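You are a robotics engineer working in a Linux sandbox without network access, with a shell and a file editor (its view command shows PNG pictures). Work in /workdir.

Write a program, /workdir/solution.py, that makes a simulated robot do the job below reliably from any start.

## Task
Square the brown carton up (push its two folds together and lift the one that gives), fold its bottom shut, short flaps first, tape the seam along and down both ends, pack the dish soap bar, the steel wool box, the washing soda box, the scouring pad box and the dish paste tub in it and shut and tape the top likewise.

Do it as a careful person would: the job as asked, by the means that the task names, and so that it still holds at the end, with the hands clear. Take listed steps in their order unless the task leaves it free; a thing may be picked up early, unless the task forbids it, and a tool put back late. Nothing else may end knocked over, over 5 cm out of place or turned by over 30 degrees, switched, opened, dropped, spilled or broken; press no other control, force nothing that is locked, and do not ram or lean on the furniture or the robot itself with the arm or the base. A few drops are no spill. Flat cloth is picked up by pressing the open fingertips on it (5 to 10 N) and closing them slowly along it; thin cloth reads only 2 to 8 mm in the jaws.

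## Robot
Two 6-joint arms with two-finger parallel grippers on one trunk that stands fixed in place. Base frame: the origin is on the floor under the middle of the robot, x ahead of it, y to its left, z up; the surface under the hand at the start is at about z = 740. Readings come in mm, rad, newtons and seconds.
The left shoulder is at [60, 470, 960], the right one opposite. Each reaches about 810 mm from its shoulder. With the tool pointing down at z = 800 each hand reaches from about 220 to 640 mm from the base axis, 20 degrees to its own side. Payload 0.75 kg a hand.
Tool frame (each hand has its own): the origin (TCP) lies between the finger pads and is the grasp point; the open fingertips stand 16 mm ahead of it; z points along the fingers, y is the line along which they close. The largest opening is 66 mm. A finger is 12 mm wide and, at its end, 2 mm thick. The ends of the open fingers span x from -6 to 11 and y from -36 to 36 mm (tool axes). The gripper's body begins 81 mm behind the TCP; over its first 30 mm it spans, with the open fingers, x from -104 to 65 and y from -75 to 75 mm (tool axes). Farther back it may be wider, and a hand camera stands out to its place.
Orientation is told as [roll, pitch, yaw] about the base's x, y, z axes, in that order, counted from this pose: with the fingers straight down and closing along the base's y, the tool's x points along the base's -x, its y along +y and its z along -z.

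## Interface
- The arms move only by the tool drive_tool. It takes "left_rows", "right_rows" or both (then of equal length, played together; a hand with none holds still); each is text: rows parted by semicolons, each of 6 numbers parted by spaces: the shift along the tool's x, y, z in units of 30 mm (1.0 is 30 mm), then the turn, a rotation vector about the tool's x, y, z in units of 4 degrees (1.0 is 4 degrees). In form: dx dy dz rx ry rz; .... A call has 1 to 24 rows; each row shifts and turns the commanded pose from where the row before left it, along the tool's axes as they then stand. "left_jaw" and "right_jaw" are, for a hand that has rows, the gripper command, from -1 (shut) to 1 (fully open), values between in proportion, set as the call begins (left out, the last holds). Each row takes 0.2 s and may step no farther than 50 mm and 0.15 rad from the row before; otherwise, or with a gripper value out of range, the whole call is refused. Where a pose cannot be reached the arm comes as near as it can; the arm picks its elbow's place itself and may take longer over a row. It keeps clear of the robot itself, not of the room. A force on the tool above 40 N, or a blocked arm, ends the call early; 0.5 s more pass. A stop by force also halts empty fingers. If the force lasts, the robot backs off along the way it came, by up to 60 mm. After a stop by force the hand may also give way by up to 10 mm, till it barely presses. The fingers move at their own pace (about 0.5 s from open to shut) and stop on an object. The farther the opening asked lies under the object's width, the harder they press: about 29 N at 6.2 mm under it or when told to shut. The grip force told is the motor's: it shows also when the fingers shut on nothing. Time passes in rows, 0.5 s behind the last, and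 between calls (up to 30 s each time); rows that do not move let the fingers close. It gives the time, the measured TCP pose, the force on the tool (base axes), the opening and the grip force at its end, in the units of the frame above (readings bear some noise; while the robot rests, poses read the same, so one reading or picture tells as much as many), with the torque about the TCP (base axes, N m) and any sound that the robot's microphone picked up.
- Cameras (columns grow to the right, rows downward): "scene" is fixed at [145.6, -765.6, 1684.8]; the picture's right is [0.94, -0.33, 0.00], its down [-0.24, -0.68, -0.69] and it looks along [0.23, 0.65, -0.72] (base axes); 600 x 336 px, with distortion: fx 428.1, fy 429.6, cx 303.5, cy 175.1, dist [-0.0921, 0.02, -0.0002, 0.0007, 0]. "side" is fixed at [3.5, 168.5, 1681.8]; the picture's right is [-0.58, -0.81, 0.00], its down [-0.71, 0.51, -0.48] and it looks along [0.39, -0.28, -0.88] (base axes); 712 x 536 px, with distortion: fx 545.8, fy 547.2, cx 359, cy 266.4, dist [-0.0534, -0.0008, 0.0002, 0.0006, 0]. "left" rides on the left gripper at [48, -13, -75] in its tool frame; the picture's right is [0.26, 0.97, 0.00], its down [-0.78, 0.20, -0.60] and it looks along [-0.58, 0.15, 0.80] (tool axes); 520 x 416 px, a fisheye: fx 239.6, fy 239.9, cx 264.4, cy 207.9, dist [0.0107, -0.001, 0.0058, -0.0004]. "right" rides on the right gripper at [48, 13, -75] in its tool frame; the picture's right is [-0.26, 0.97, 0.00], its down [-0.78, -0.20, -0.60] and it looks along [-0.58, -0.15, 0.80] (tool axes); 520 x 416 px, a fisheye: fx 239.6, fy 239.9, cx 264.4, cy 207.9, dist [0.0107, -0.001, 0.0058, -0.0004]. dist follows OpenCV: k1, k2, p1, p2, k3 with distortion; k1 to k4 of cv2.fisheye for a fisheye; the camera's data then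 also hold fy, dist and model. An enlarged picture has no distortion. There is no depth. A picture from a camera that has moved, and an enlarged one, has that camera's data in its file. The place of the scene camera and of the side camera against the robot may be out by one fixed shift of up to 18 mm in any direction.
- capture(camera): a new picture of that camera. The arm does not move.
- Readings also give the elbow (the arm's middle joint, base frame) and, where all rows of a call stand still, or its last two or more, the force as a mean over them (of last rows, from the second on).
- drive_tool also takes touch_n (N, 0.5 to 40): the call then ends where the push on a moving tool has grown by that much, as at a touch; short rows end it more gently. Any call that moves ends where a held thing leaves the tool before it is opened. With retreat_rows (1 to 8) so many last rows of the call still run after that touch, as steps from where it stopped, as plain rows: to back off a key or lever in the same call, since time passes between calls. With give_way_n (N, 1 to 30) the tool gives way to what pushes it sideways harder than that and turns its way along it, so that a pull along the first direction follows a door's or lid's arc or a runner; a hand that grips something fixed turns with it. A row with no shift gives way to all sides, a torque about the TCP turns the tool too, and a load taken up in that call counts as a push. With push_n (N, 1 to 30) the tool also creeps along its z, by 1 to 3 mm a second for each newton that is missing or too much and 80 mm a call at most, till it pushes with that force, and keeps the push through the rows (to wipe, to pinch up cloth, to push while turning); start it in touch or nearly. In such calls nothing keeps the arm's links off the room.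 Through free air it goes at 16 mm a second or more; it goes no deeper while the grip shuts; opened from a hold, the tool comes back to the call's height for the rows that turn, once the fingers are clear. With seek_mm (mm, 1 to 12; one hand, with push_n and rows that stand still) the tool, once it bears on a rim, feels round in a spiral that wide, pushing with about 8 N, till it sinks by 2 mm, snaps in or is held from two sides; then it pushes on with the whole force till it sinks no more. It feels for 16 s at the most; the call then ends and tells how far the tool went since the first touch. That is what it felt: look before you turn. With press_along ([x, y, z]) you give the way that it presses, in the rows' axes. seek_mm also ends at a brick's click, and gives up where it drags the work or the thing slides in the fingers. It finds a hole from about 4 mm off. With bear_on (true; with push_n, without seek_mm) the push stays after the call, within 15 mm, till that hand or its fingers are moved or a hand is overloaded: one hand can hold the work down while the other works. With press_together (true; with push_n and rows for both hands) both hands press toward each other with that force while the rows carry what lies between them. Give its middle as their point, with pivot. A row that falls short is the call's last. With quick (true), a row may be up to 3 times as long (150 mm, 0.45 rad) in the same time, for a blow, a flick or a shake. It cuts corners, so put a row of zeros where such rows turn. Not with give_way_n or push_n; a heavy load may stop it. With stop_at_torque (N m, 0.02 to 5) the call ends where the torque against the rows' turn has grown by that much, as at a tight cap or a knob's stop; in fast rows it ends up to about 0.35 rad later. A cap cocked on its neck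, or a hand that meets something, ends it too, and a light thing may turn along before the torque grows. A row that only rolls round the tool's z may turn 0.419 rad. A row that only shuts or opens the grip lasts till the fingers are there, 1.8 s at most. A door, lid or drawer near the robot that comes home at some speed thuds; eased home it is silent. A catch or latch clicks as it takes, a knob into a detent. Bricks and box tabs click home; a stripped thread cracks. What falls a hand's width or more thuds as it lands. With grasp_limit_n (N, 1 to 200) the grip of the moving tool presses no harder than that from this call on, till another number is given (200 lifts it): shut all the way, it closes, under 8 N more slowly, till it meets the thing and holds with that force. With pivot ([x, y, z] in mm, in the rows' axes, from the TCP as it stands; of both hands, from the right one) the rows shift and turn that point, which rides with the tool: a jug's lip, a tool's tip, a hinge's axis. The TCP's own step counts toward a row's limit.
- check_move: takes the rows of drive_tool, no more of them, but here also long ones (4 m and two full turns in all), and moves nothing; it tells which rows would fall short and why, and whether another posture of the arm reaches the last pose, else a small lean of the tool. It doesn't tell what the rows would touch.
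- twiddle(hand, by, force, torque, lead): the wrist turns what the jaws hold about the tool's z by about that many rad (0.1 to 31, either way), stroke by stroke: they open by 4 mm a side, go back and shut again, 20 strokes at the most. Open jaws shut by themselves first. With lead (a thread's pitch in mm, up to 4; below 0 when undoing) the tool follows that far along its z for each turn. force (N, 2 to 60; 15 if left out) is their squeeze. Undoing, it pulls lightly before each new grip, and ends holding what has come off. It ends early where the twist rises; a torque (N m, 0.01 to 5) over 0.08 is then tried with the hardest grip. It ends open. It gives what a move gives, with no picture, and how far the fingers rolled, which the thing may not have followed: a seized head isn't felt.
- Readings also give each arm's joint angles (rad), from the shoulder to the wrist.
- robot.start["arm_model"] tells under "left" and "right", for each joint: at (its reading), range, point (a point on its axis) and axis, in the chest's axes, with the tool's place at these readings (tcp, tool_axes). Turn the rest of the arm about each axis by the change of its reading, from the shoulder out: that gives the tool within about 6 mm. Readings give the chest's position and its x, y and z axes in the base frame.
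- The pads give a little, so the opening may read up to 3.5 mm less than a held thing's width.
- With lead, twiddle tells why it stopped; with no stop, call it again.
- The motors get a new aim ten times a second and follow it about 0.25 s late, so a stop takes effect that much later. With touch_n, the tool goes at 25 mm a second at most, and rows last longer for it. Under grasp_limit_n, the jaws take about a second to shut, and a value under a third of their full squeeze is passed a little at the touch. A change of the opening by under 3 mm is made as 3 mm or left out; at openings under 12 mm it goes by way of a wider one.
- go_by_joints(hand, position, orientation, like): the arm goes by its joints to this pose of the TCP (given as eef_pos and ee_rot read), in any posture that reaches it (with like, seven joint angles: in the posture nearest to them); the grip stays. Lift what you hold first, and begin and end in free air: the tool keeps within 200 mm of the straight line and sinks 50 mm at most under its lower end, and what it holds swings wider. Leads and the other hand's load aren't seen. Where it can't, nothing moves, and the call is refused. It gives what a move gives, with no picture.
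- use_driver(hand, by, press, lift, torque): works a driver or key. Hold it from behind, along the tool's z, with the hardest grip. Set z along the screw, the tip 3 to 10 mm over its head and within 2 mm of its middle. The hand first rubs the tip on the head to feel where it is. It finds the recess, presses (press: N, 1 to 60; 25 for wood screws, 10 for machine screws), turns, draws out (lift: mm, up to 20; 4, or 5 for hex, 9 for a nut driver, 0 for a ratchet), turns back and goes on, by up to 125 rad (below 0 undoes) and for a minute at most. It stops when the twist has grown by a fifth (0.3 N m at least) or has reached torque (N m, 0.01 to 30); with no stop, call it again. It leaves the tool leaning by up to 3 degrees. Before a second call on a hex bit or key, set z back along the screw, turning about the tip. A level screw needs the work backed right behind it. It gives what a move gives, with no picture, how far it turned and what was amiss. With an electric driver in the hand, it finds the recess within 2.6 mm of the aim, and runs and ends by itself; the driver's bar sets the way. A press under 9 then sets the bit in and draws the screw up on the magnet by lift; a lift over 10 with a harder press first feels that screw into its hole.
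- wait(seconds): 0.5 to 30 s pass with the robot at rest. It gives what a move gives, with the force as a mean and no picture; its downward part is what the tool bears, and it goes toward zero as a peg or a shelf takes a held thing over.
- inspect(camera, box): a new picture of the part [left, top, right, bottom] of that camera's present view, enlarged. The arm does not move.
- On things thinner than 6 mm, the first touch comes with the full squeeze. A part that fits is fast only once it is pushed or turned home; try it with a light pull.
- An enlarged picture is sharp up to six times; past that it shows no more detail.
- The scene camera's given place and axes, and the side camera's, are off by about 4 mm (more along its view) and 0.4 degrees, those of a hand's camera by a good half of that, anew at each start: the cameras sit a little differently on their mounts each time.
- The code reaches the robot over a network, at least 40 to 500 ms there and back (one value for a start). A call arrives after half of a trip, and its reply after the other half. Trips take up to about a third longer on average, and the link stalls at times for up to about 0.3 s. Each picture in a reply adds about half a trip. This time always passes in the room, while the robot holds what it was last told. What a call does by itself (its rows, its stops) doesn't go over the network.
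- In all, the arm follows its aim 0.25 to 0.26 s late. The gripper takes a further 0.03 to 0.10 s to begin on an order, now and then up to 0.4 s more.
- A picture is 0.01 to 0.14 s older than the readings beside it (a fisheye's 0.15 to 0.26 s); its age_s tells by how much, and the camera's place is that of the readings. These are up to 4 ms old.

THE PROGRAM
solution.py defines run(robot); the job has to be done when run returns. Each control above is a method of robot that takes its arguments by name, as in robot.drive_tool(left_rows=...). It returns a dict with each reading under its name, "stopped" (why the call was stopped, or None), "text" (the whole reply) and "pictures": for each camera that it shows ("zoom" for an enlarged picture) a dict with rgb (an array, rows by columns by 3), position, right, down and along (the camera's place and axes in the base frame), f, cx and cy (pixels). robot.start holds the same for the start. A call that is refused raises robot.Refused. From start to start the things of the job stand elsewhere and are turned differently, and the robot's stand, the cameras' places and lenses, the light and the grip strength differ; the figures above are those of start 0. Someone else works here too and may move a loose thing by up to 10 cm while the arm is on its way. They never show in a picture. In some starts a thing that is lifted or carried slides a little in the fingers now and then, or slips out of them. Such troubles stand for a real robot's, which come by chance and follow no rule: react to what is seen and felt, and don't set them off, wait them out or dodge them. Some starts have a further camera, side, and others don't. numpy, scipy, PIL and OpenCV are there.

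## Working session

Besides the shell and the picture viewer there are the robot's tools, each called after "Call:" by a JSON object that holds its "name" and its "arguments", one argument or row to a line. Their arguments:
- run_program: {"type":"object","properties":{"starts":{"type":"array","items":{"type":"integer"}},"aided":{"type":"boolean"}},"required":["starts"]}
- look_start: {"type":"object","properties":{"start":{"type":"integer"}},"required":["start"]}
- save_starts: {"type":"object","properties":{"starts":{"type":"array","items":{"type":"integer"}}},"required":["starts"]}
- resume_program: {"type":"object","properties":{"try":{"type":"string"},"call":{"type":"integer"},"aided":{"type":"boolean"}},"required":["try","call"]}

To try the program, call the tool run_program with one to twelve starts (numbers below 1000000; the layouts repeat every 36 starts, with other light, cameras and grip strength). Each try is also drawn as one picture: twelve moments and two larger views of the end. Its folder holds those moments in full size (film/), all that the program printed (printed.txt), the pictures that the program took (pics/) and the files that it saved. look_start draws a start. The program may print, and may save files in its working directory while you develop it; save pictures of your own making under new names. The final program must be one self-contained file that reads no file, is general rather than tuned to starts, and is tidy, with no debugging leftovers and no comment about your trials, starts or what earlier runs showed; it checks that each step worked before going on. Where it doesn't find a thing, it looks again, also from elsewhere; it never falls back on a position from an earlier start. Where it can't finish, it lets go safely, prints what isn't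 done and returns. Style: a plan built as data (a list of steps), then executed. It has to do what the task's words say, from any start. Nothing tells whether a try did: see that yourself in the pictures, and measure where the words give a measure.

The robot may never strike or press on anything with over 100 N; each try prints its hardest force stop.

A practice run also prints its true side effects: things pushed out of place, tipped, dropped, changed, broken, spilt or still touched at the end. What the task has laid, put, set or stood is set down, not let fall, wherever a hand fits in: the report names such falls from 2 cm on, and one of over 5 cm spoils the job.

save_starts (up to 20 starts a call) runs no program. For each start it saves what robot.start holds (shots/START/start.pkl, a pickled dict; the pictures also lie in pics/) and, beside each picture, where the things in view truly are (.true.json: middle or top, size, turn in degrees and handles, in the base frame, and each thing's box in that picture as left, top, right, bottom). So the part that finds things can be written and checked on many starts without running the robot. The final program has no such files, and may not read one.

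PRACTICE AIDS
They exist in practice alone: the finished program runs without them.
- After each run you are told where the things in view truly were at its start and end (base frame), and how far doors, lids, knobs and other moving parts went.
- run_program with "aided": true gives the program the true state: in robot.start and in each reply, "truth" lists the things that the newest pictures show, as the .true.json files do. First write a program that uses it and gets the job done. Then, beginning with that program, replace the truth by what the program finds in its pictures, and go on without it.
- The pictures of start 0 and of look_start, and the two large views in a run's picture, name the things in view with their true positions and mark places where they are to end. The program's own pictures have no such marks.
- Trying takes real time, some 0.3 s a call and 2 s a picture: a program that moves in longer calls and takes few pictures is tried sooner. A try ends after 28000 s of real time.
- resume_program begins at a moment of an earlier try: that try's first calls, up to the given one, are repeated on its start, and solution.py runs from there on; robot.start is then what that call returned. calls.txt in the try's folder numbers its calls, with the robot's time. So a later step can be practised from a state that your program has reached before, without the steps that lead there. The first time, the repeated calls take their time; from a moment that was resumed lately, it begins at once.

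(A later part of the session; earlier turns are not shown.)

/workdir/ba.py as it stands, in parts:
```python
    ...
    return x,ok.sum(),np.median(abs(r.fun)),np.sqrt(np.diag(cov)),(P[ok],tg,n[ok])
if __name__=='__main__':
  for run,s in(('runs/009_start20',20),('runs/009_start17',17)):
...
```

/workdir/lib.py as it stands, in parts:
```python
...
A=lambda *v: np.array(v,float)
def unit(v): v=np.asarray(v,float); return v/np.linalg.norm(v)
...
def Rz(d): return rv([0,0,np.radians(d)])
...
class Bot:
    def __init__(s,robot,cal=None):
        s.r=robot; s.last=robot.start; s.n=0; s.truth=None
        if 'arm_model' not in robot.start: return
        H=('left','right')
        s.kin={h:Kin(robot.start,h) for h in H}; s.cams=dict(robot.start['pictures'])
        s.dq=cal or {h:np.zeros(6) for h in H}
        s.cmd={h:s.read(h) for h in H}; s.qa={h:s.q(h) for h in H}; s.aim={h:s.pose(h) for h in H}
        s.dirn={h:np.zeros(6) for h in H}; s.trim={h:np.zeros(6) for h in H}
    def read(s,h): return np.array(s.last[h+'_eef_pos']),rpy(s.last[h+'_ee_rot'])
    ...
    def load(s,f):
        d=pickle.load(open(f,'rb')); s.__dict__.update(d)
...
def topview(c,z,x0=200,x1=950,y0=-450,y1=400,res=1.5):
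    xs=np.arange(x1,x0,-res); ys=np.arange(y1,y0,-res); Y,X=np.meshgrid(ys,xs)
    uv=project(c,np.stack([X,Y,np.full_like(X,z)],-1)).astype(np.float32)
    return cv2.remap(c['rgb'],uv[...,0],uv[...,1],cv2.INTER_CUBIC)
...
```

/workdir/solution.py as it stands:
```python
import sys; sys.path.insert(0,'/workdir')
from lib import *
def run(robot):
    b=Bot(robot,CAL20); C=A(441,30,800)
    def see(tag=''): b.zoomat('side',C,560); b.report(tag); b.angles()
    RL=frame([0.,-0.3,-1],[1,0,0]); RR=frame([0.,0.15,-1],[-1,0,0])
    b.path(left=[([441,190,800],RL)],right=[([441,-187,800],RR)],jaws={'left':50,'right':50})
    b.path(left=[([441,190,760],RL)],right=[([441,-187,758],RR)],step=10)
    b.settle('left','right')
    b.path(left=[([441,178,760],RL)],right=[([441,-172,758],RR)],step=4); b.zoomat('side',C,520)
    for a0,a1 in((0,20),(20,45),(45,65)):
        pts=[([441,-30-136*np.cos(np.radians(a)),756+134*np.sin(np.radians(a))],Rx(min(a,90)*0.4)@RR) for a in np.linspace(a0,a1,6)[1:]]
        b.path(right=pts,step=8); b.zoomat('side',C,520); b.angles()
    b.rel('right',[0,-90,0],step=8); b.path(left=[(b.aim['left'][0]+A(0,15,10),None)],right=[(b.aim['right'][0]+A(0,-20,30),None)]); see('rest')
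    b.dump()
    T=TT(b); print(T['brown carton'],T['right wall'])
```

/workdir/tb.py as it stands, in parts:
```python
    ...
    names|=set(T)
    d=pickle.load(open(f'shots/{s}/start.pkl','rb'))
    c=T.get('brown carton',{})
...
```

Call:
{"name": "run_program", "arguments": {
  "starts": [20],
  "aided": true
}}

```text
start 20: the program ran to its end; ended at 22 s after 16 calls; force stops 0; side effects: none; picture: runs/023_start20/film.png
truly, at the start (base frame, mm): brown carton middle [441.0, 70.0, 742.0], turned -90.0 degrees; dish soap bar middle [344.0, -255.0, 755.0], turned -88.0 degrees; brown carton inside top [396.0, 70.0, 813.0], turned -90.0 degrees; steel wool box middle [425.0, -255.0, 760.0], turned -92.0 degrees; washing soda box middle [506.0, -255.0, 758.0], turned -89.0 degrees; scouring pad box middle [587.0, -255.0, 759.0], turned -91.0 degrees; dish paste tub middle [650.0, -343.0, 759.0], turned -104.0 degrees; brown carton left wall middle [441.0, 100.0, 748.0], turned to 2.0 degrees (shut 90.0, open 0.0); brown carton left bottom flap middle [359.0, 100.0, 748.0], turned to 0.0 degrees (shut 90.0, open 0.0); folded blue t-shirt middle [461.0, -424.0, 770.0], turned -89.0 degrees; brown carton front bottom flap middle [355.0, 70.0, 742.0], turned to 0.0 degrees (shut 90.0, open 0.0); folded cream t-shirt middle [467.0, -419.0, 750.0], turned -91.0 degrees; brown carton left top flap middle [523.0, 100.0, 748.0], turned to 0.0 degrees (shut 90.0, open 0.0); brown carton front top flap middle [527.0, 70.0, 742.0], turned to 0.0 degrees (shut 90.0, open 0.0); brown carton back wall middle [441.0, -70.0, 751.0], turned to 178.0 degrees (shut 90.0, open 0.0); brown carton back bottom flap middle [355.0, -70.0, 751.0],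 turned to 0.0 degrees (shut 90.0, open 0.0)
truly, at the end (base frame, mm): brown carton middle [441.0, 71.0, 742.0], turned -90.0 degrees; dish soap bar middle [344.0, -255.0, 755.0], turned -88.0 degrees; brown carton inside top [397.0, 71.0, 813.0], turned -90.0 degrees; steel wool box middle [425.0, -255.0, 760.0], turned -92.0 degrees; washing soda box middle [506.0, -255.0, 758.0], turned -89.0 degrees; scouring pad box middle [587.0, -255.0, 759.0], turned -91.0 degrees; dish paste tub middle [650.0, -343.0, 759.0], turned -104.0 degrees; brown carton left wall middle [441.0, 101.0, 748.0], turned to 2.0 degrees (shut 90.0, open 0.0); brown carton left bottom flap middle [359.0, 101.0, 748.0], turned to 0.0 degrees (shut 90.0, open 0.0); brown carton left top flap middle [524.0, 100.0, 748.0], turned to 0.0 degrees (shut 90.0, open 0.0); brown carton front bottom flap middle [355.0, 71.0, 742.0], turned to 0.0 degrees (shut 90.0, open 0.0); brown carton front top flap middle [528.0, 70.0, 742.0], turned to 0.0 degrees (shut 90.0, open 0.0); brown carton right wall middle [441.0, -100.0, 744.0], turned to 2.0 degrees (shut 90.0, open 0.0); brown carton back wall middle [441.0, -69.0, 751.0], turned to 178.0 degrees (shut 90.0, open 0.0); brown carton right bottom flap middle [359.0, -99.0, 744.0], turned to -0.0 degrees (shut 90.0, open 0.0); brown carton right top flap middle [523.0, -100.0, 744.0], turned to -0.0 degrees (shut 90.0, open 0.0)
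truly, parts that move: brown carton left wall turns from 90 (shut) to 0 (open) degrees: 2 at the start, 2 to 2 on the way, 2 at the end; brown carton left bottom flap turns from 90 (shut) to 0 (open) degrees: 0 at the start, 0 to 0 on the way, 0 at the end; brown carton front bottom flap turns from 90 (shut) to 0 (open) degrees: 0 at the start, 0 to 0 on the way, 0 at the end; brown carton left top flap turns from 90 (shut) to 0 (open) degrees: 0 at the start, 0 to 0 on the way, 0 at the end; brown carton front top flap turns from 90 (shut) to 0 (open) degrees: 0 at the start, 0 to 0 on the way, 0 at the end; brown carton back wall turns from 90 (shut) to 0 (open) degrees: 178 at the start, 178 to 178 on the way, 178 at the end; brown carton back bottom flap turns from 90 (shut) to 0 (open) degrees: 0 at the start, 0 to 0 on the way, 0 at the end; brown carton right wall turns from 90 (shut) to 0 (open) degrees: 2 at the start, 2 to 2 on the way, 2 at the end
    Kw=178 Kb=0 Lb=0 Rb=-0 Kt=0 Ft=0 Lt=0 Lw=2 Rw=2 carton[441.0, 72.0, 742.0] yaw-90.0 tilt0
    Kw=178 Fb=0 Lb=0 Rb=-0 Kt=0 Ft=0 Lt=0 Lw=2 Rw=2 carton[441.0, 71.0, 742.0] yaw-90.0 tilt0
    Kw=178 Kb=0 Fb=0 Lb=0 Kt=0 Ft=0 Lt=0 Lw=2 Rw=2 carton[441.0, 71.0, 742.0] yaw-90.0 tilt0
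#15 rest l p[441.7 192.7 765.5] dp[ 0.7 -0.3 -4.5] dr[ 0.4 -0.1  0. ] F[ 6.  -3.1 -5.3] w50.1 g0.0
#15 rest r p[ 438.2 -197.1  902.7] dp[-2.8  0.4 -4.8] dr[-0.1  1.1  0.3] F[ 0.7  1.4 -4. ] w50.1 g0.1
    Kw=178 Kb=0 Fb=0 Lb=0 Rb=-0 Ft=0 Lt=0 Lw=2 Rw=2 carton[441.0, 71.0, 742.0] yaw-90.0 tilt0
{'name': 'brown carton', 'centre': [441.0, 71.0, 742.0], 'size': [200.0, 101.0, 4.0], 'yaw': -90.0, 'tilt': 0, 'foot_top_z': [740.0, 743.0]} {'name': 'brown carton right wall', 'centre': [441.0, -100.0, 744.0], 'moves': 'turns', 'axis': [-1.0, 0.0, 0.0], 'pivot': [441.0, -29.0, 743.0], 'now': 2.0, 'shut_open': [90.0, 0.0]}
```

```bash
cd /workdir; ls runs/010_start20/*.png; python3 - <<'E'
import cv2
a=cv2.imread('runs/022_start20/006_zside.png'); print(a.shape)
a=cv2.resize(a[300:440,190:350],None,fx=4,fy=4,interpolation=cv2.INTER_CUBIC)
b=cv2.imread('runs/010_start20/017_zside.png'); b=cv2.resize(b,(int(b.shape[1]*560/b.shape[0]),560))
import numpy as np
cv2.imwrite('v/m.png',np.hstack([a,b]))
E
grep -h -o '"name": "brown carton[^}]*' shots/20/pics/*side*.true.json shots/20/*side*.true.json 2>/dev/null | head -3; python3 - <<'E'
import json,glob
for f in glob.glob('/workdir/shots/20/**/*side*.true.json',recursive=True):
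    d=json.load(open(f)); d=d if isinstance(d,list) else d.get('things',d)
    for t in d:
        if 'carton' in t['name']: print(t)
E
```

```text
runs/010_start20/007_zside.png
runs/010_start20/009_zside.png
runs/010_start20/011_zside.png
runs/010_start20/013_zside.png
runs/010_start20/015_zside.png
runs/010_start20/017_zside.png
runs/010_start20/019_zside.png
runs/010_start20/021_zside.png
runs/010_start20/film.png
(539, 712, 3)
"name": "brown carton", "centre": [441.0, 70.0, 742.0], "size": [200.0, 101.0, 4.0], "yaw": -90.0, "tilt": 0, "foot_top_z": [740.0, 743.0], "box": [395, 351, 517, 426]
"name": "brown carton inside", "top": [396.0, 70.0, 813.0], "size": [188.0, 128.0], "yaw": -90.0
"name": "brown carton left wall", "centre": [441.0, 100.0, 748.0], "moves": "turns", "axis": [-1.0, 0.0, 0.0], "pivot": [441.0, 30.0, 749.0], "now": 2.0, "shut_open": [90.0, 0.0], "box": [400, 326, 515, 422]
{'name': 'brown carton', 'centre': [441.0, 70.0, 742.0], 'size': [200.0, 101.0, 4.0], 'yaw': -90.0, 'tilt': 0, 'foot_top_z': [740.0, 743.0], 'box': [395, 351, 517, 426]}
{'name': 'brown carton inside', 'top': [396.0, 70.0, 813.0], 'size': [188.0, 128.0], 'yaw': -90.0}
{'name': 'brown carton left wall', 'centre': [441.0, 100.0, 748.0], 'moves': 'turns', 'axis': [-1.0, 0.0, 0.0], 'pivot': [441.0, 30.0, 749.0], 'now': 2.0, 'shut_open': [90.0, 0.0], 'box': [400, 326, 515, 422]}
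{'name': 'brown carton left bottom flap', 'centre': [359.0, 100.0, 748.0], 'handles': [[331.0, 78.0, 749.0]], 'moves': 'turns', 'axis': [0.0, -1.0, 0.03], 'pivot': [394.0, 100.0, 748.0], 'now': 0.0, 'shut_open': [90.0, 0.0], 'box': [453, 310, 551, 390]}
{'name': 'brown carton front bottom flap', 'centre': [355.0, 70.0, 742.0], 'handles': [[327.0, 102.0, 742.0]], 'moves': 'turns', 'axis': [0.0, 1.0, 0.0], 'pivot': [390.0, 70.0, 742.0], 'now': 0.0, 'shut_open': [90.0, 0.0], 'box': [453, 309, 552, 390]}
{'name': 'brown carton left top flap', 'centre': [523.0, 100.0, 748.0], 'handles': [[551.0, 100.0, 748.0]], 'moves': 'turns', 'axis': [0.0, 1.0, -0.03], 'pivot': [488.0, 100.0, 748.0], 'now': 0.0, 'shut_open': [90.0, 0.0], 'box': [359, 352, 459, 445]}
{'name': 'brown carton front top flap', 'centre': [527.0, 70.0, 742.0], 'handles': [[555.0, 70.0, 742.0]], 'moves': 'turns', 'axis': [0.0, -1.0, 0.0], 'pivot': [492.0, 70.0, 742.0], 'now': 0.0, 'shut_open': [90.0, 0.0], 'box': [336, 348, 457, 448]}
{'name': 'brown carton back wall', 'centre': [441.0, -70.0, 751.0], 'moves': 'turns', 'axis': [-1.0, 0.0, 0.0], 'pivot': [441.0, -170.0, 749.0], 'now': 178.0, 'shut_open': [90.0, 0.0], 'box': [330, 255, 454, 353]}
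{'name': 'brown carton back bottom flap', 'centre': [355.0, -70.0, 751.0], 'handles': [[327.0, -102.0, 751.0]], 'moves': 'turns', 'axis': [0.0, -1.0, 0.0], 'pivot': [390.0, -70.0, 751.0], 'now': 0.0, 'shut_open': [90.0, 0.0], 'box': [383, 244, 488, 324]}
```

View /workdir/v/m.png

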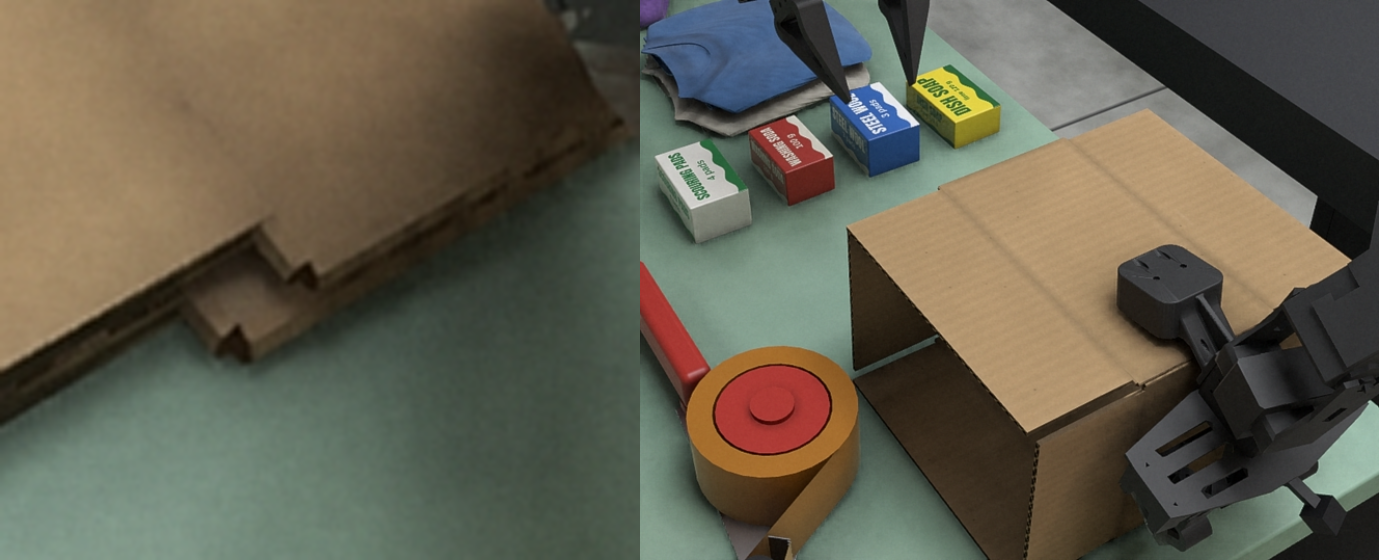

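```bash
cd /workdir; cat runs/020_start20/solution.py; grep -v '^  \[' runs/020_start20/printed.txt | cut -c1-260; echo; grep -v '^  \[' runs/019_start20/printed.txt | cut -c1-260
```

```text
import sys; sys.path.insert(0,'/workdir')
from lib import *
def edge(P,R,x): return (A(*P)-R@A(x,0,16),R)
def run(robot):
    b=Bot(robot,CAL20); X=441; yc=75
    RL=lambda t,s:Rx(-t)@frame([0,0,-1],[s,0,0]); RR=lambda t,s:Rx(t)@frame([0,0,-1],[-s,0,0])
    b.path(left=[edge([X,yc+112,800],RL(15,-1),9)],right=[edge([X,yc-255,900],RR(10,1),-3),edge([X,yc-255,800],RR(10,1),-3)],jaws={'left':40,'right':40})
    y0=70
    for tl,tr,zr in[(22,8,742),(22,0,742),(18,8,742),(28,8,742),(35,8,742),(22,14,742),(22,24,749),(22,8,747),(22,24,747),(22,24,751)]:
        L=lambda d,dz=0:edge([X,yc+100+d,740+12*sn(tl)-1.5+dz],RL(tl,-1),9); R=lambda d,dz=0:edge([X,yc-240-d,zr+dz],RR(tr,1),-3)
        b.path(left=[L(12+y0-yc,30),L(12+y0-yc,2)],right=[R(12-y0+yc,30),R(12-y0+yc)],step=10,hold=1); b.settle('left','right')
        out=''
        b.path(left=[L(-6)],right=[R(-6)],step=5,hold=1)
        for dl,dr,dz in((-10,-12,12),(-14,-18,24),(-18,-26,36),(-22,-34,48)):
            if not b.path(left=[L(dl)],right=[R(dr,dz)],step=5,hold=1): break
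            T=TT(b); w=T.get('left wall') or T.get('right wall'); c=T.get('brown carton',{})
            out+=f" | a{w['now']:.0f} t{c.get('tilt')} F{b.F('left')[1]:.0f},{b.F('right')[1]:.0f} zl{(b.pose('left')[0]-L(0)[0])[2]:.1f}"
            if w['now']>6: break
        b.path(left=[L(0),L(12,3)],right=[R(0,10),R(12)],step=5,hold=1); T=TT(b); w=T.get('left wall') or T.get('right wall')
        y0=T['brown carton']['centre'][1]; X=T['brown carton']['centre'][0]
        print((tl,tr,zr),out,'-> rest',w['now'],T['brown carton']['centre'])
        if w['now']>2.3: 
            b.path(right=[R(15,60),edge([X,yc-170,800],RR(20,1),3),edge([X,yc-170,745],RR(20,1),3),edge([X,yc-170,800],RR(20,1),3),R(15,60)],step=15); T=TT(b); w=T.get('left wall') or T.get('right wall'); print('pressed',w['now']); y0=T['brown carton']['centre'][1]; X=T['brown carton']['centre'][0]
#13 stop l p[447.5 187.2 755.6] dp[0. 0. 0.] dr[0. 0. 0.] F[1.1 0.7 3.6] w39.9 g0.1
#13 stop r p[ 452.3 -169.5  787.4] dp[0. 0. 0.] dr[0. 0. 0.] F[3.1 0.8 0.4] w39.9 g0.1
(22, 8, 742)  | a2 t1 F15,-9 zl1.2 | a2 t2 F19,-12 zl1.2 | a2 t4 F25,-21 zl1.1 -> rest 2.0 [448.0, 73.0, 742.0]
(22, 0, 742)  | a2 t1 F16,-10 zl1.2 | a2 t3 F19,-13 zl1.3 | a2 t4 F24,-18 zl1.2 | a2 t7 F26,-24 zl1.0 -> rest 2.0 [448.0, 76.0, 742.0]
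(18, 8, 742)  | a2 t0 F13,-7 zl1.7 | a2 t0 F7,0 zl1.4 | a2 t0 F6,0 zl1.5 | a2 t0 F6,-0 zl1.6 -> rest 2.0 [447.0, 54.0, 745.0]
(28, 8, 742)  | a2 t0 F11,-10 zl1.5 | a2 t2 F15,-14 zl1.5 | a2 t4 F22,-17 zl1.5 | a2 t6 F26,-22 zl1.3 -> rest 2.0 [446.0, 75.0, 742.0]
(35, 8, 742)  | a2 t1 F13,-7 zl1.5 | a2 t3 F19,-11 zl1.2 | a2 t5 F24,-18 zl1.3 | a2 t6 F28,-22 zl1.0 -> rest 2.0 [446.0, 75.0, 742.0]
(22, 14, 742)  | a2 t1 F13,-11 zl1.0 | a2 t2 F17,-14 zl1.1 | a2 t4 F22,-20 zl1.1 | a2 t5 F27,-24 zl1.1 -> rest 2.0 [445.0, 77.0, 742.0]
(22, 24, 749)  | a2 t0 F5,-1 zl1.1 | a2 t0 F4,0 zl1.4 | a2 t0 F4,0 zl1.1 | a2 t0 F4,-1 zl1.2 -> rest 2.0 [445.0, 54.0, 744.0]
(22, 8, 747)  | a2 t1 F10,-11 zl1.5 | a7 t1 F17,-14 zl1.4 -> rest 2.0 [444.0, 72.0, 742.0]
(22, 24, 747)  | a2 t1 F15,-9 zl1.1 | a9 t0 F19,-14 zl1.2 -> rest 2.0 [445.0, 75.0, 742.0]
(22, 24, 751)  | a2 t0 F4,-0 zl1.5 | a2 t0 F4,0 zl1.8 | a2 t0 F5,-0 zl1.5 | a2 t0 F8,0 zl1.6 -> rest 2.0 [447.0, 55.0, 744.0]

(17, 8, 745, 742)  | a2 t1 F12,-9 gap-2 | a2 t3 F16,-14 gap-4 | a2 t5 F21,-20 gap-5 -> rest 2.0 [442.0, 97.0, 742.0] -91.0
(17, 8, 741, 742)  | a2 t1 F14,-8 gap-2 | a2 t3 F21,-14 gap-3 | a15 t0 F25,-20 gap-8 -> rest 2.0 [440.0, 93.0, 742.0] -90.0
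(0, 8, 741, 742)  | a2 t2 F12,-6 gap0 | a2 t3 F16,-10 gap-1 | a2 t6 F21,-17 gap-3 -> rest 2.0 [439.0, 97.0, 742.0] -90.0
#44 stop l p[439.8 230.  756.3] dp[0. 0. 0.] dr[0. 0. 0.] F[-4.7  3.5  7.8] w39.0 g0.1
#44 stop r p[ 437.9 -161.7  756.9] dp[0. 0. 0.] dr[0. 0. 0.] F[ 4.   2.4 -0.9] w39.9 g0.1
#45 stop l p[442.6 229.5 757. ] dp[0. 0. 0.] dr[0. 0. 0.] F[2.3 0.2 0.1] w51.9 g0.6
#45 stop r p[ 435.9 -155.1  755.7] dp[0. 0. 0.] dr[0. 0. 0.] F[6. 6. 4.] w40.2 g0.2
#46 stop l p[443.5 229.3 756.8] dp[0. 0. 0.] dr[0. 0. 0.] F[-2.9  2.1  5.8] w43.8 g3.4
#46 stop r p[ 433.9 -155.4  756.9] dp[0. 0. 0.] dr[0. 0. 0.] F[ 2.8  3.  -0.1] w39.9 g0.1
#48 stop l p[444.  229.3 756.8] dp[0. 0. 0.] dr[0. 0. 0.] F[-0.6  2.5  7.3] w44.1 g4.2
#48 stop r p[ 432.9 -153.   759.5] dp[0. 0. 0.] dr[0. 0. 0.] F[3.7 2.6 0.1] w39.9 g0.1
#50 stop l p[444.2 229.1 756.7] dp[0. 0. 0.] dr[0. 0. 0.] F[-2.4  2.7  5.4] w43.8 g2.8
#50 stop r p[ 432.5 -148.8  765.9] dp[0. 0. 0.] dr[0. 0. 0.] F[2.3 2.5 1.3] w39.9 g0.0
#52 stop l p[444.3 229.  756.8] dp[0. 0. 0.] dr[0. 0. 0.] F[-2.3  2.3  7.3] w43.8 g3.3
#52 stop r p[ 433.8 -151.9  762.7] dp[0. 0. 0.] dr[0. 0. 0.] F[-3.6 -2.3 -0.1] w39.9 g0.2
(35, 8, 741, 742)  | a2 t0 F2,3 gap28 | a2 t0 F2,3 gap25 | a2 t0 F3,2 gap21 -> rest 2.0 [439.0, 97.0, 742.0] -90.0
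(35, 8, 745, 742)  | a2 t1 F11,-8 gap-10 | a6 t2 F15,-12 gap-11 | a18 t0 F18,-14 gap-15 -> rest 2.7 [442.0, 102.0, 742.0] -90.0
#72 stop l p[445.2 221.1 757.6] dp[0. 0. 0.] dr[0. 0. 0.] F[-2.   2.9  7.5] w46.5 g0.1
#72 stop r p[ 442.5 -131.3  762.3] dp[0. 0. 0.] dr[0. 0. 0.] F[2.  3.1 0.4] w39.9 g0.0
#74 stop l p[445.3 220.5 757.6] dp[0. 0. 0.] dr[0. 0. 0.] F[-2.6  0.9  8.8] w46.5 g0.1
#74 stop r p[ 442.5 -130.3  764.1] dp[0. 0. 0.] dr[0. 0. 0.] F[2.6 2.5 0.8] w39.9 g0.3
#76 stop l p[445.4 220.1 757.5] dp[0. 0. 0.] dr[0. 0. 0.] F[-1.5  2.1 10. ] w46.5 g0.1
#76 stop r p[ 443.6 -129.1  767.1] dp[0. 0. 0.] dr[0. 0. 0.] F[3.  2.9 0.1] w39.9 g0.0
#78 stop l p[445.2 220.1 757.4] dp[0. 0. 0.] dr[0. 0. 0.] F[-4.6  3.   8. ] w46.8 g0.1
#78 stop r p[ 440.5 -135.9  762.2] dp[0. 0. 0.] dr[0. 0. 0.] F[-4.8 -4.3 -0.1] w39.9 g0.0
(17, -5, 741, 742)  | a2 t0 F3,3 gap3 | a2 t0 F1,2 gap2 | a2 t0 F2,3 gap0 -> rest 2.0 [443.0, 112.0, 742.0] -89.0
#80 stop l p[430.7 226.1 756.9] dp[0. 0. 0.] dr[0. 0. 0.] F[-4.   2.9  9.5] w44.4 g0.1
#80 stop r p[ 440.6 -152.4  757.1] dp[0. 0. 0.] dr[0. 0. 0.] F[ 3.4  2.9 -2.8] w40.2 g0.6
#81 stop l p[430.6 225.7 756.9] dp[0. 0. 0.] dr[0. 0. 0.] F[-1.9  2.4  9.2] w44.7 g0.0
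#81 stop r p[ 441.7 -149.2  759.3] dp[0. 0. 0.] dr[0. 0. 0.] F[ 3.5  2.  -0.1] w39.9 g0.0
#82 stop l p[430.7 225.3 757. ] dp[0. 0. 0.] dr[0. 0. 0.] F[-3.   2.6  9.9] w44.7 g0.1
#82 stop r p[ 441.8 -147.   759.7] dp[0. 0. 0.] dr[0. 0. 0.] F[0.2 1.3 0.4] w39.9 g0.1
#84 stop l p[430.9 225.  757.1] dp[0. 0. 0.] dr[0. 0. 0.] F[-4.   3.4 10. ] w44.4 g0.1
#84 stop r p[ 442.2 -144.5  761.7] dp[0. 0. 0.] dr[0. 0. 0.] F[ 3.6  2.3 -0.5] w39.9 g0.1
#86 stop l p[430.8 224.7 757. ] dp[0. 0. 0.] dr[0. 0. 0.] F[-3.4  2.7  8.2] w44.4 g0.0
#86 stop r p[ 442.1 -142.7  762.6] dp[0. 0. 0.] dr[0. 0. 0.] F[2.4 1.4 0.9] w39.9 g0.0
#88 stop l p[430.9 224.8 757.2] dp[0. 0. 0.] dr[0. 0. 0.] F[-4.1  1.9  9. ] w44.4 g0.1
#88 stop r p[ 441.8 -143.1  762.5] dp[0. 0. 0.] dr[0. 0. 0.] F[-1.  -0.9  0.2] w39.9 g0.1
(17, 30, 741, 742)  | a2 t0 F3,1 gap14 | a2 t0 F3,2 gap11 | a2 t0 F3,1 gap9 -> rest 2.0 [443.0, 112.0, 742.0] -89.0
#90 stop l p[429.5 227.2 756.6] dp[0. 0. 0.] dr[0. 0. 0.] F[-5.6  3.4  9.2] w42.0 g0.0
#90 stop r p[ 441.2 -156.5  757.3] dp[0. 0. 0.] dr[0. 0. 0.] F[ 2.2  1.9 -1.9] w40.2 g0.6
#91 stop l p[431.2 226.5 756.7] dp[0. 0. 0.] dr[0. 0. 0.] F[-3.9  2.6  8.5] w37.5 g0.1
#91 stop r p[ 440.9 -154.3  757.9] dp[0. 0. 0.] dr[0. 0. 0.] F[3.2 2.8 0.8] w39.9 g0.0
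#92 stop l p[431.2 226.1 756.8] dp[0. 0. 0.] dr[0. 0. 0.] F[-2.3  2.4  9. ] w37.8 g0.1
#92 stop r p[ 442.  -152.3  760. ] dp[0. 0. 0.] dr[0. 0. 0.] F[0.3 0.8 1. ] w39.9 g0.1
#94 stop l p[431.1 226.  756.9] dp[0. 0. 0.] dr[0. 0. 0.] F[-2.4  3.8  7.9] w37.8 g0.1
#94 stop r p[ 442.1 -151.2  760.6] dp[0. 0. 0.] dr[0. 0. 0.] F[ 3.1  2.1 -0.5] w39.9 g0.1
#96 stop l p[431.  225.7 757.1] dp[0. 0. 0.] dr[0. 0. 0.] F[0.9 1.3 8.6] w38.1 g0.0
#96 stop r p[ 441.9 -150.   760.7] dp[0. 0. 0.] dr[0. 0. 0.] F[ 2.5  2.4 -0.6] w39.9 g0.0
#98 stop l p[431.3 225.7 757. ] dp[0. 0. 0.] dr[0. 0. 0.] F[-3.3  2.9  9.7] w37.8 g0.1
#98 stop r p[ 444.  -147.4  763.5] dp[0. 0. 0.] dr[0. 0. 0.] F[0.  2.1 0.8] w39.9 g0.0
(17, 30, 741, 747)  | a2 t0 F2,1 gap20 | a2 t0 F4,2 gap19 | a2 t0 F1,2 gap18 -> rest 2.0 [443.0, 112.0, 742.0] -89.0
#100 stop l p[432.1 228.7 757.8] dp[0. 0. 0.] dr[0. 0. 0.] F[-5.3  5.9  9.3] w34.5 g0.1
#100 stop r p[ 440.1 -158.3  757.2] dp[0. 0. 0.] dr[0. 0. 0.] F[ 3.5  3.4 -3. ] w40.2 g0.5
#101 stop l p[432.4 228.5 758. ] dp[0. 0. 0.] dr[0. 0. 0.] F[-3.9  5.3 10.7] w34.5 g0.1
#101 stop r p[ 440.4 -156.2  758.1] dp[0. 0. 0.] dr[0. 0. 0.] F[3.3 2.3 0. ] w39.9 g0.0
#102 stop l p[432.3 228.4 758.1] dp[0. 0. 0.] dr[0. 0. 0.] F[-4.7  4.3 10.2] w34.8 g0.1
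#102 stop r p[ 440.9 -153.8  760.1] dp[0. 0. 0.] dr[0. 0. 0.] F[ 3.1  1.6 -0.4] w39.9 g0.0
#104 stop l p[432.7 228.  758.3] dp[0. 0. 0.] dr[0. 0. 0.] F[-3.6  4.3  9.7] w34.5 g0.0
#104 stop r p[ 441.1 -152.3  761.6] dp[0. 0. 0.] dr[0. 0. 0.] F[3.2 1.7 0.1] w39.9 g0.0
#106 stop l p[432.8 227.8 758.4] dp[0. 0. 0.] dr[0. 0. 0.] F[-4.3  4.6  8.9] w34.5 g0.1
#106 stop r p[ 442.2 -149.8  762.9] dp[0. 0. 0.] dr[0. 0. 0.] F[ 2.1  1.5 -0.5] w39.9 g0.0
#108 stop l p[432.6 227.9 758.4] dp[0. 0. 0.] dr[0. 0. 0.] F[-5.   3.5  9.1] w34.8 g0.1
#108 stop r p[ 441.5 -147.6  764. ] dp[0. 0. 0.] dr[0. 0. 0.] F[-1.8 -0.6  0.3] w39.9 g0.0
(35, 30, 745, 747)  | a2 t0 F4,2 gap20 | a2 t0 F4,2 gap18 | a2 t0 F5,2 gap15 -> rest 2.0 [443.0, 112.0, 742.0] -89.0
#110 stop l p[431.8 223.2 755.7] dp[0. 0. 0.] dr[0. 0. 0.] F[-3.3  1.4  8.4] w32.7 g0.0
#110 stop r p[ 439.9 -157.9  757.3] dp[0. 0. 0.] dr[0. 0. 0.] F[3.4 1.  0. ] w39.6 g0.0
#111 stop l p[431.8 222.5 755.6] dp[0. 0. 0.] dr[0. 0. 0.] F[-0.5 -0.2  7.9] w33.0 g0.1
#111 stop r p[ 441.8 -153.7  758.9] dp[0. 0. 0.] dr[0. 0. 0.] F[2.9 2.5 0.3] w39.9 g0.0
#112 stop l p[432.3 221.9 755.7] dp[0. 0. 0.] dr[0. 0. 0.] F[ 1.6 -2.3  7.3] w33.3 g0.1
#112 stop r p[ 441.2 -150.9  759.8] dp[0. 0. 0.] dr[0. 0. 0.] F[3.4 1.7 0.7] w39.9 g0.1
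#114 stop l p[432.6 221.2 755.8] dp[0. 0. 0.] dr[0. 0. 0.] F[ 0.9 -2.6  7.4] w33.0 g0.1
#114 stop r p[ 440.7 -149.5  760.4] dp[0. 0. 0.] dr[0. 0. 0.] F[3.9 2.5 0.2] w39.9 g0.1
#116 stop l p[432.7 220.8 755.7] dp[0. 0. 0.] dr[0. 0. 0.] F[-1.3  0.   6.6] w33.0 g0.1
#116 stop r p[ 440.1 -148.8  761.1] dp[0. 0. 0.] dr[0. 0. 0.] F[ 3.6  2.3 -0.3] w39.9 g0.0
#118 stop l p[436.9 218.8 755.8] dp[0. 0. 0.] dr[0. 0. 0.] F[ 1.  -1.4  2.5] w34.2 g0.4
#118 stop r p[ 440.5 -144.5  763. ] dp[0. 0. 0.] dr[0. 0. 0.] F[-2.9 -0.6 -0.3] w39.9 g0.1
(0, 30, 741, 747)  | a2 t0 F-2,2 gap19 | a2 t0 F-3,2 gap17 | a2 t0 F0,2 gap16 -> rest 2.0 [443.0, 112.0, 742.0] -89.0
```

```bash
cd /workdir; cat tb.py; cat > lay.py <<'E'
import sys,json,glob,pickle
from lib import *
def truth(s):
    T={}
    for f in glob.glob(f'shots/{s}/**/*.true.json',recursive=True):
        d=json.load(open(f)); d=d if isinstance(d,list) else d.get('things',d)
        for t in d: T[t['name']]=t
    return T
if __name__=='__main__':
    ims=[]
    for s in map(int,sys.argv[1:]):
        st=pickle.load(open(f'shots/{s}/start.pkl','rb')); P=st['pictures']; c=P.get('side',P['scene']); T=truth(s)
        res=2.4; x1=900; y1=400
        im=topview(c,740,130,x1,-450,y1,res)[:,:,::-1].copy()
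        px=lambda p:(int((y1-p[1])/res),int((x1-p[0])/res))
        def rect(c,yaw,a0,a1,b0,b1,col):
            R=Rz(yaw)[:2,:2]; cv2.polylines(im,[np.array([px(A(*c[:2])+R@A(a,b)) for a,b in((a0,b0),(a1,b0),(a1,b1),(a0,b1))])],True,col,1)
        t=T['brown carton']; rect(t['centre'],t['yaw'],-100,240,-121,121,(255,255,0))
        for n,t in T.items():
            if any(k in n for k in('soap','wool','soda','pad','tub','gun')): rect(t['centre'],t['yaw'],-t['size'][0]/2,t['size'][0]/2,-t['size'][1]/2,t['size'][1]/2,(0,0,255))
        cv2.line(im,px((130,0)),px((900,0)),(255,255,255),1); cv2.line(im,px((400,400)),px((400,-450)),(255,255,255),1)
        cv2.putText(im,str(s),(4,18),0,0.7,(0,255,255),2); ims.append(im)
    cv2.imwrite('v/m.png',np.vstack([np.hstack(ims[i:i+4]) for i in range(0,len(ims),4)]))
E
python3 lay.py 0 1 2 3 4 5 6 7 8 9 10 11 && cp v/m.png v/l0.png && python3 lay.py 12 13 14 15 16 17 18 19 20 21 22 23 && cp v/m.png v/l1.png && python3 lay.py 24 25 26 27 28 29 30 31 32 33 34 35 && cp v/m.png v/l2.png
```

```text
import json,glob,pickle
names=set()
for s in range(36):
    T={}
    for f in glob.glob(f'shots/{s}/pics/*.true.json'):
        for t in json.load(open(f))['things']: T[t['name']]=t
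    names|=set(T)
    d=pickle.load(open(f'shots/{s}/start.pkl','rb'))
    c=T.get('brown carton',{})
    bw=T.get('brown carton back wall',{}); lw=T.get('brown carton left wall',{})
    ins=T.get('brown carton inside',{})
    f=lambda v: None if v is None else [int(x) for x in v]
    print(s,f(c.get('centre')),f(c.get('size')),ins.get('yaw'),f(ins.get('size')),f(ins.get('top')),'bw',f(bw.get('pivot')),bw.get('now'),'lw',f(lw.get('pivot')),lw.get('now'), len(d['pictures']), f(d['left_eef_pos']), f(d['right_eef_pos']))
    print('     ',' '.join(f"{k.split()[1]}{f(v.get('centre'))[:2]}{v.get('yaw')}" for k,v in sorted(T.items()) if 'carton' not in k and 'shirt' not in k))
print(names)Traceback (most recent call last):
  File "/workdir/lay.py", line 18, in <module>
    t=T['brown carton']; rect(t['centre'],t['yaw'],-100,240,-121,121,(255,255,0))
      ~^^^^^^^^^^^^^^^^
KeyError: 'brown carton'
```

```bash
cd /workdir; python3 - <<'E'
s=open('lay.py').read()
s=s.replace("    return T\n","""    if 'brown carton' not in T:
        k=T['brown carton back wall']; d=A(*k['pivot'][:2])-A(*k['centre'][:2]); d=unit(d)
        ax=A(*k['axis'][:2]); d=unit(A(-ax[1],ax[0]))*np.sign(A(-ax[1],ax[0])@d)
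        T['brown carton']={'centre':list(A(*k['centre'][:2])-140*d)+[742],'yaw':np.degrees(np.arctan2(d[1],d[0]))}
    return T
""")
open('lay.py','w').write(s)
E
python3 lay.py 0 1 2 3 4 5 6 7 8 9 10 11 && cp v/m.png v/l0.png && python3 lay.py 12 13 14 15 16 17 18 19 20 21 22 23 && cp v/m.png v/l1.png && python3 lay.py 24 25 26 27 28 29 30 31 32 33 34 35 && cp v/m.png v/l2.png; ls v/l?.png
```

```text
v/l0.png
v/l1.png
v/l2.png
```

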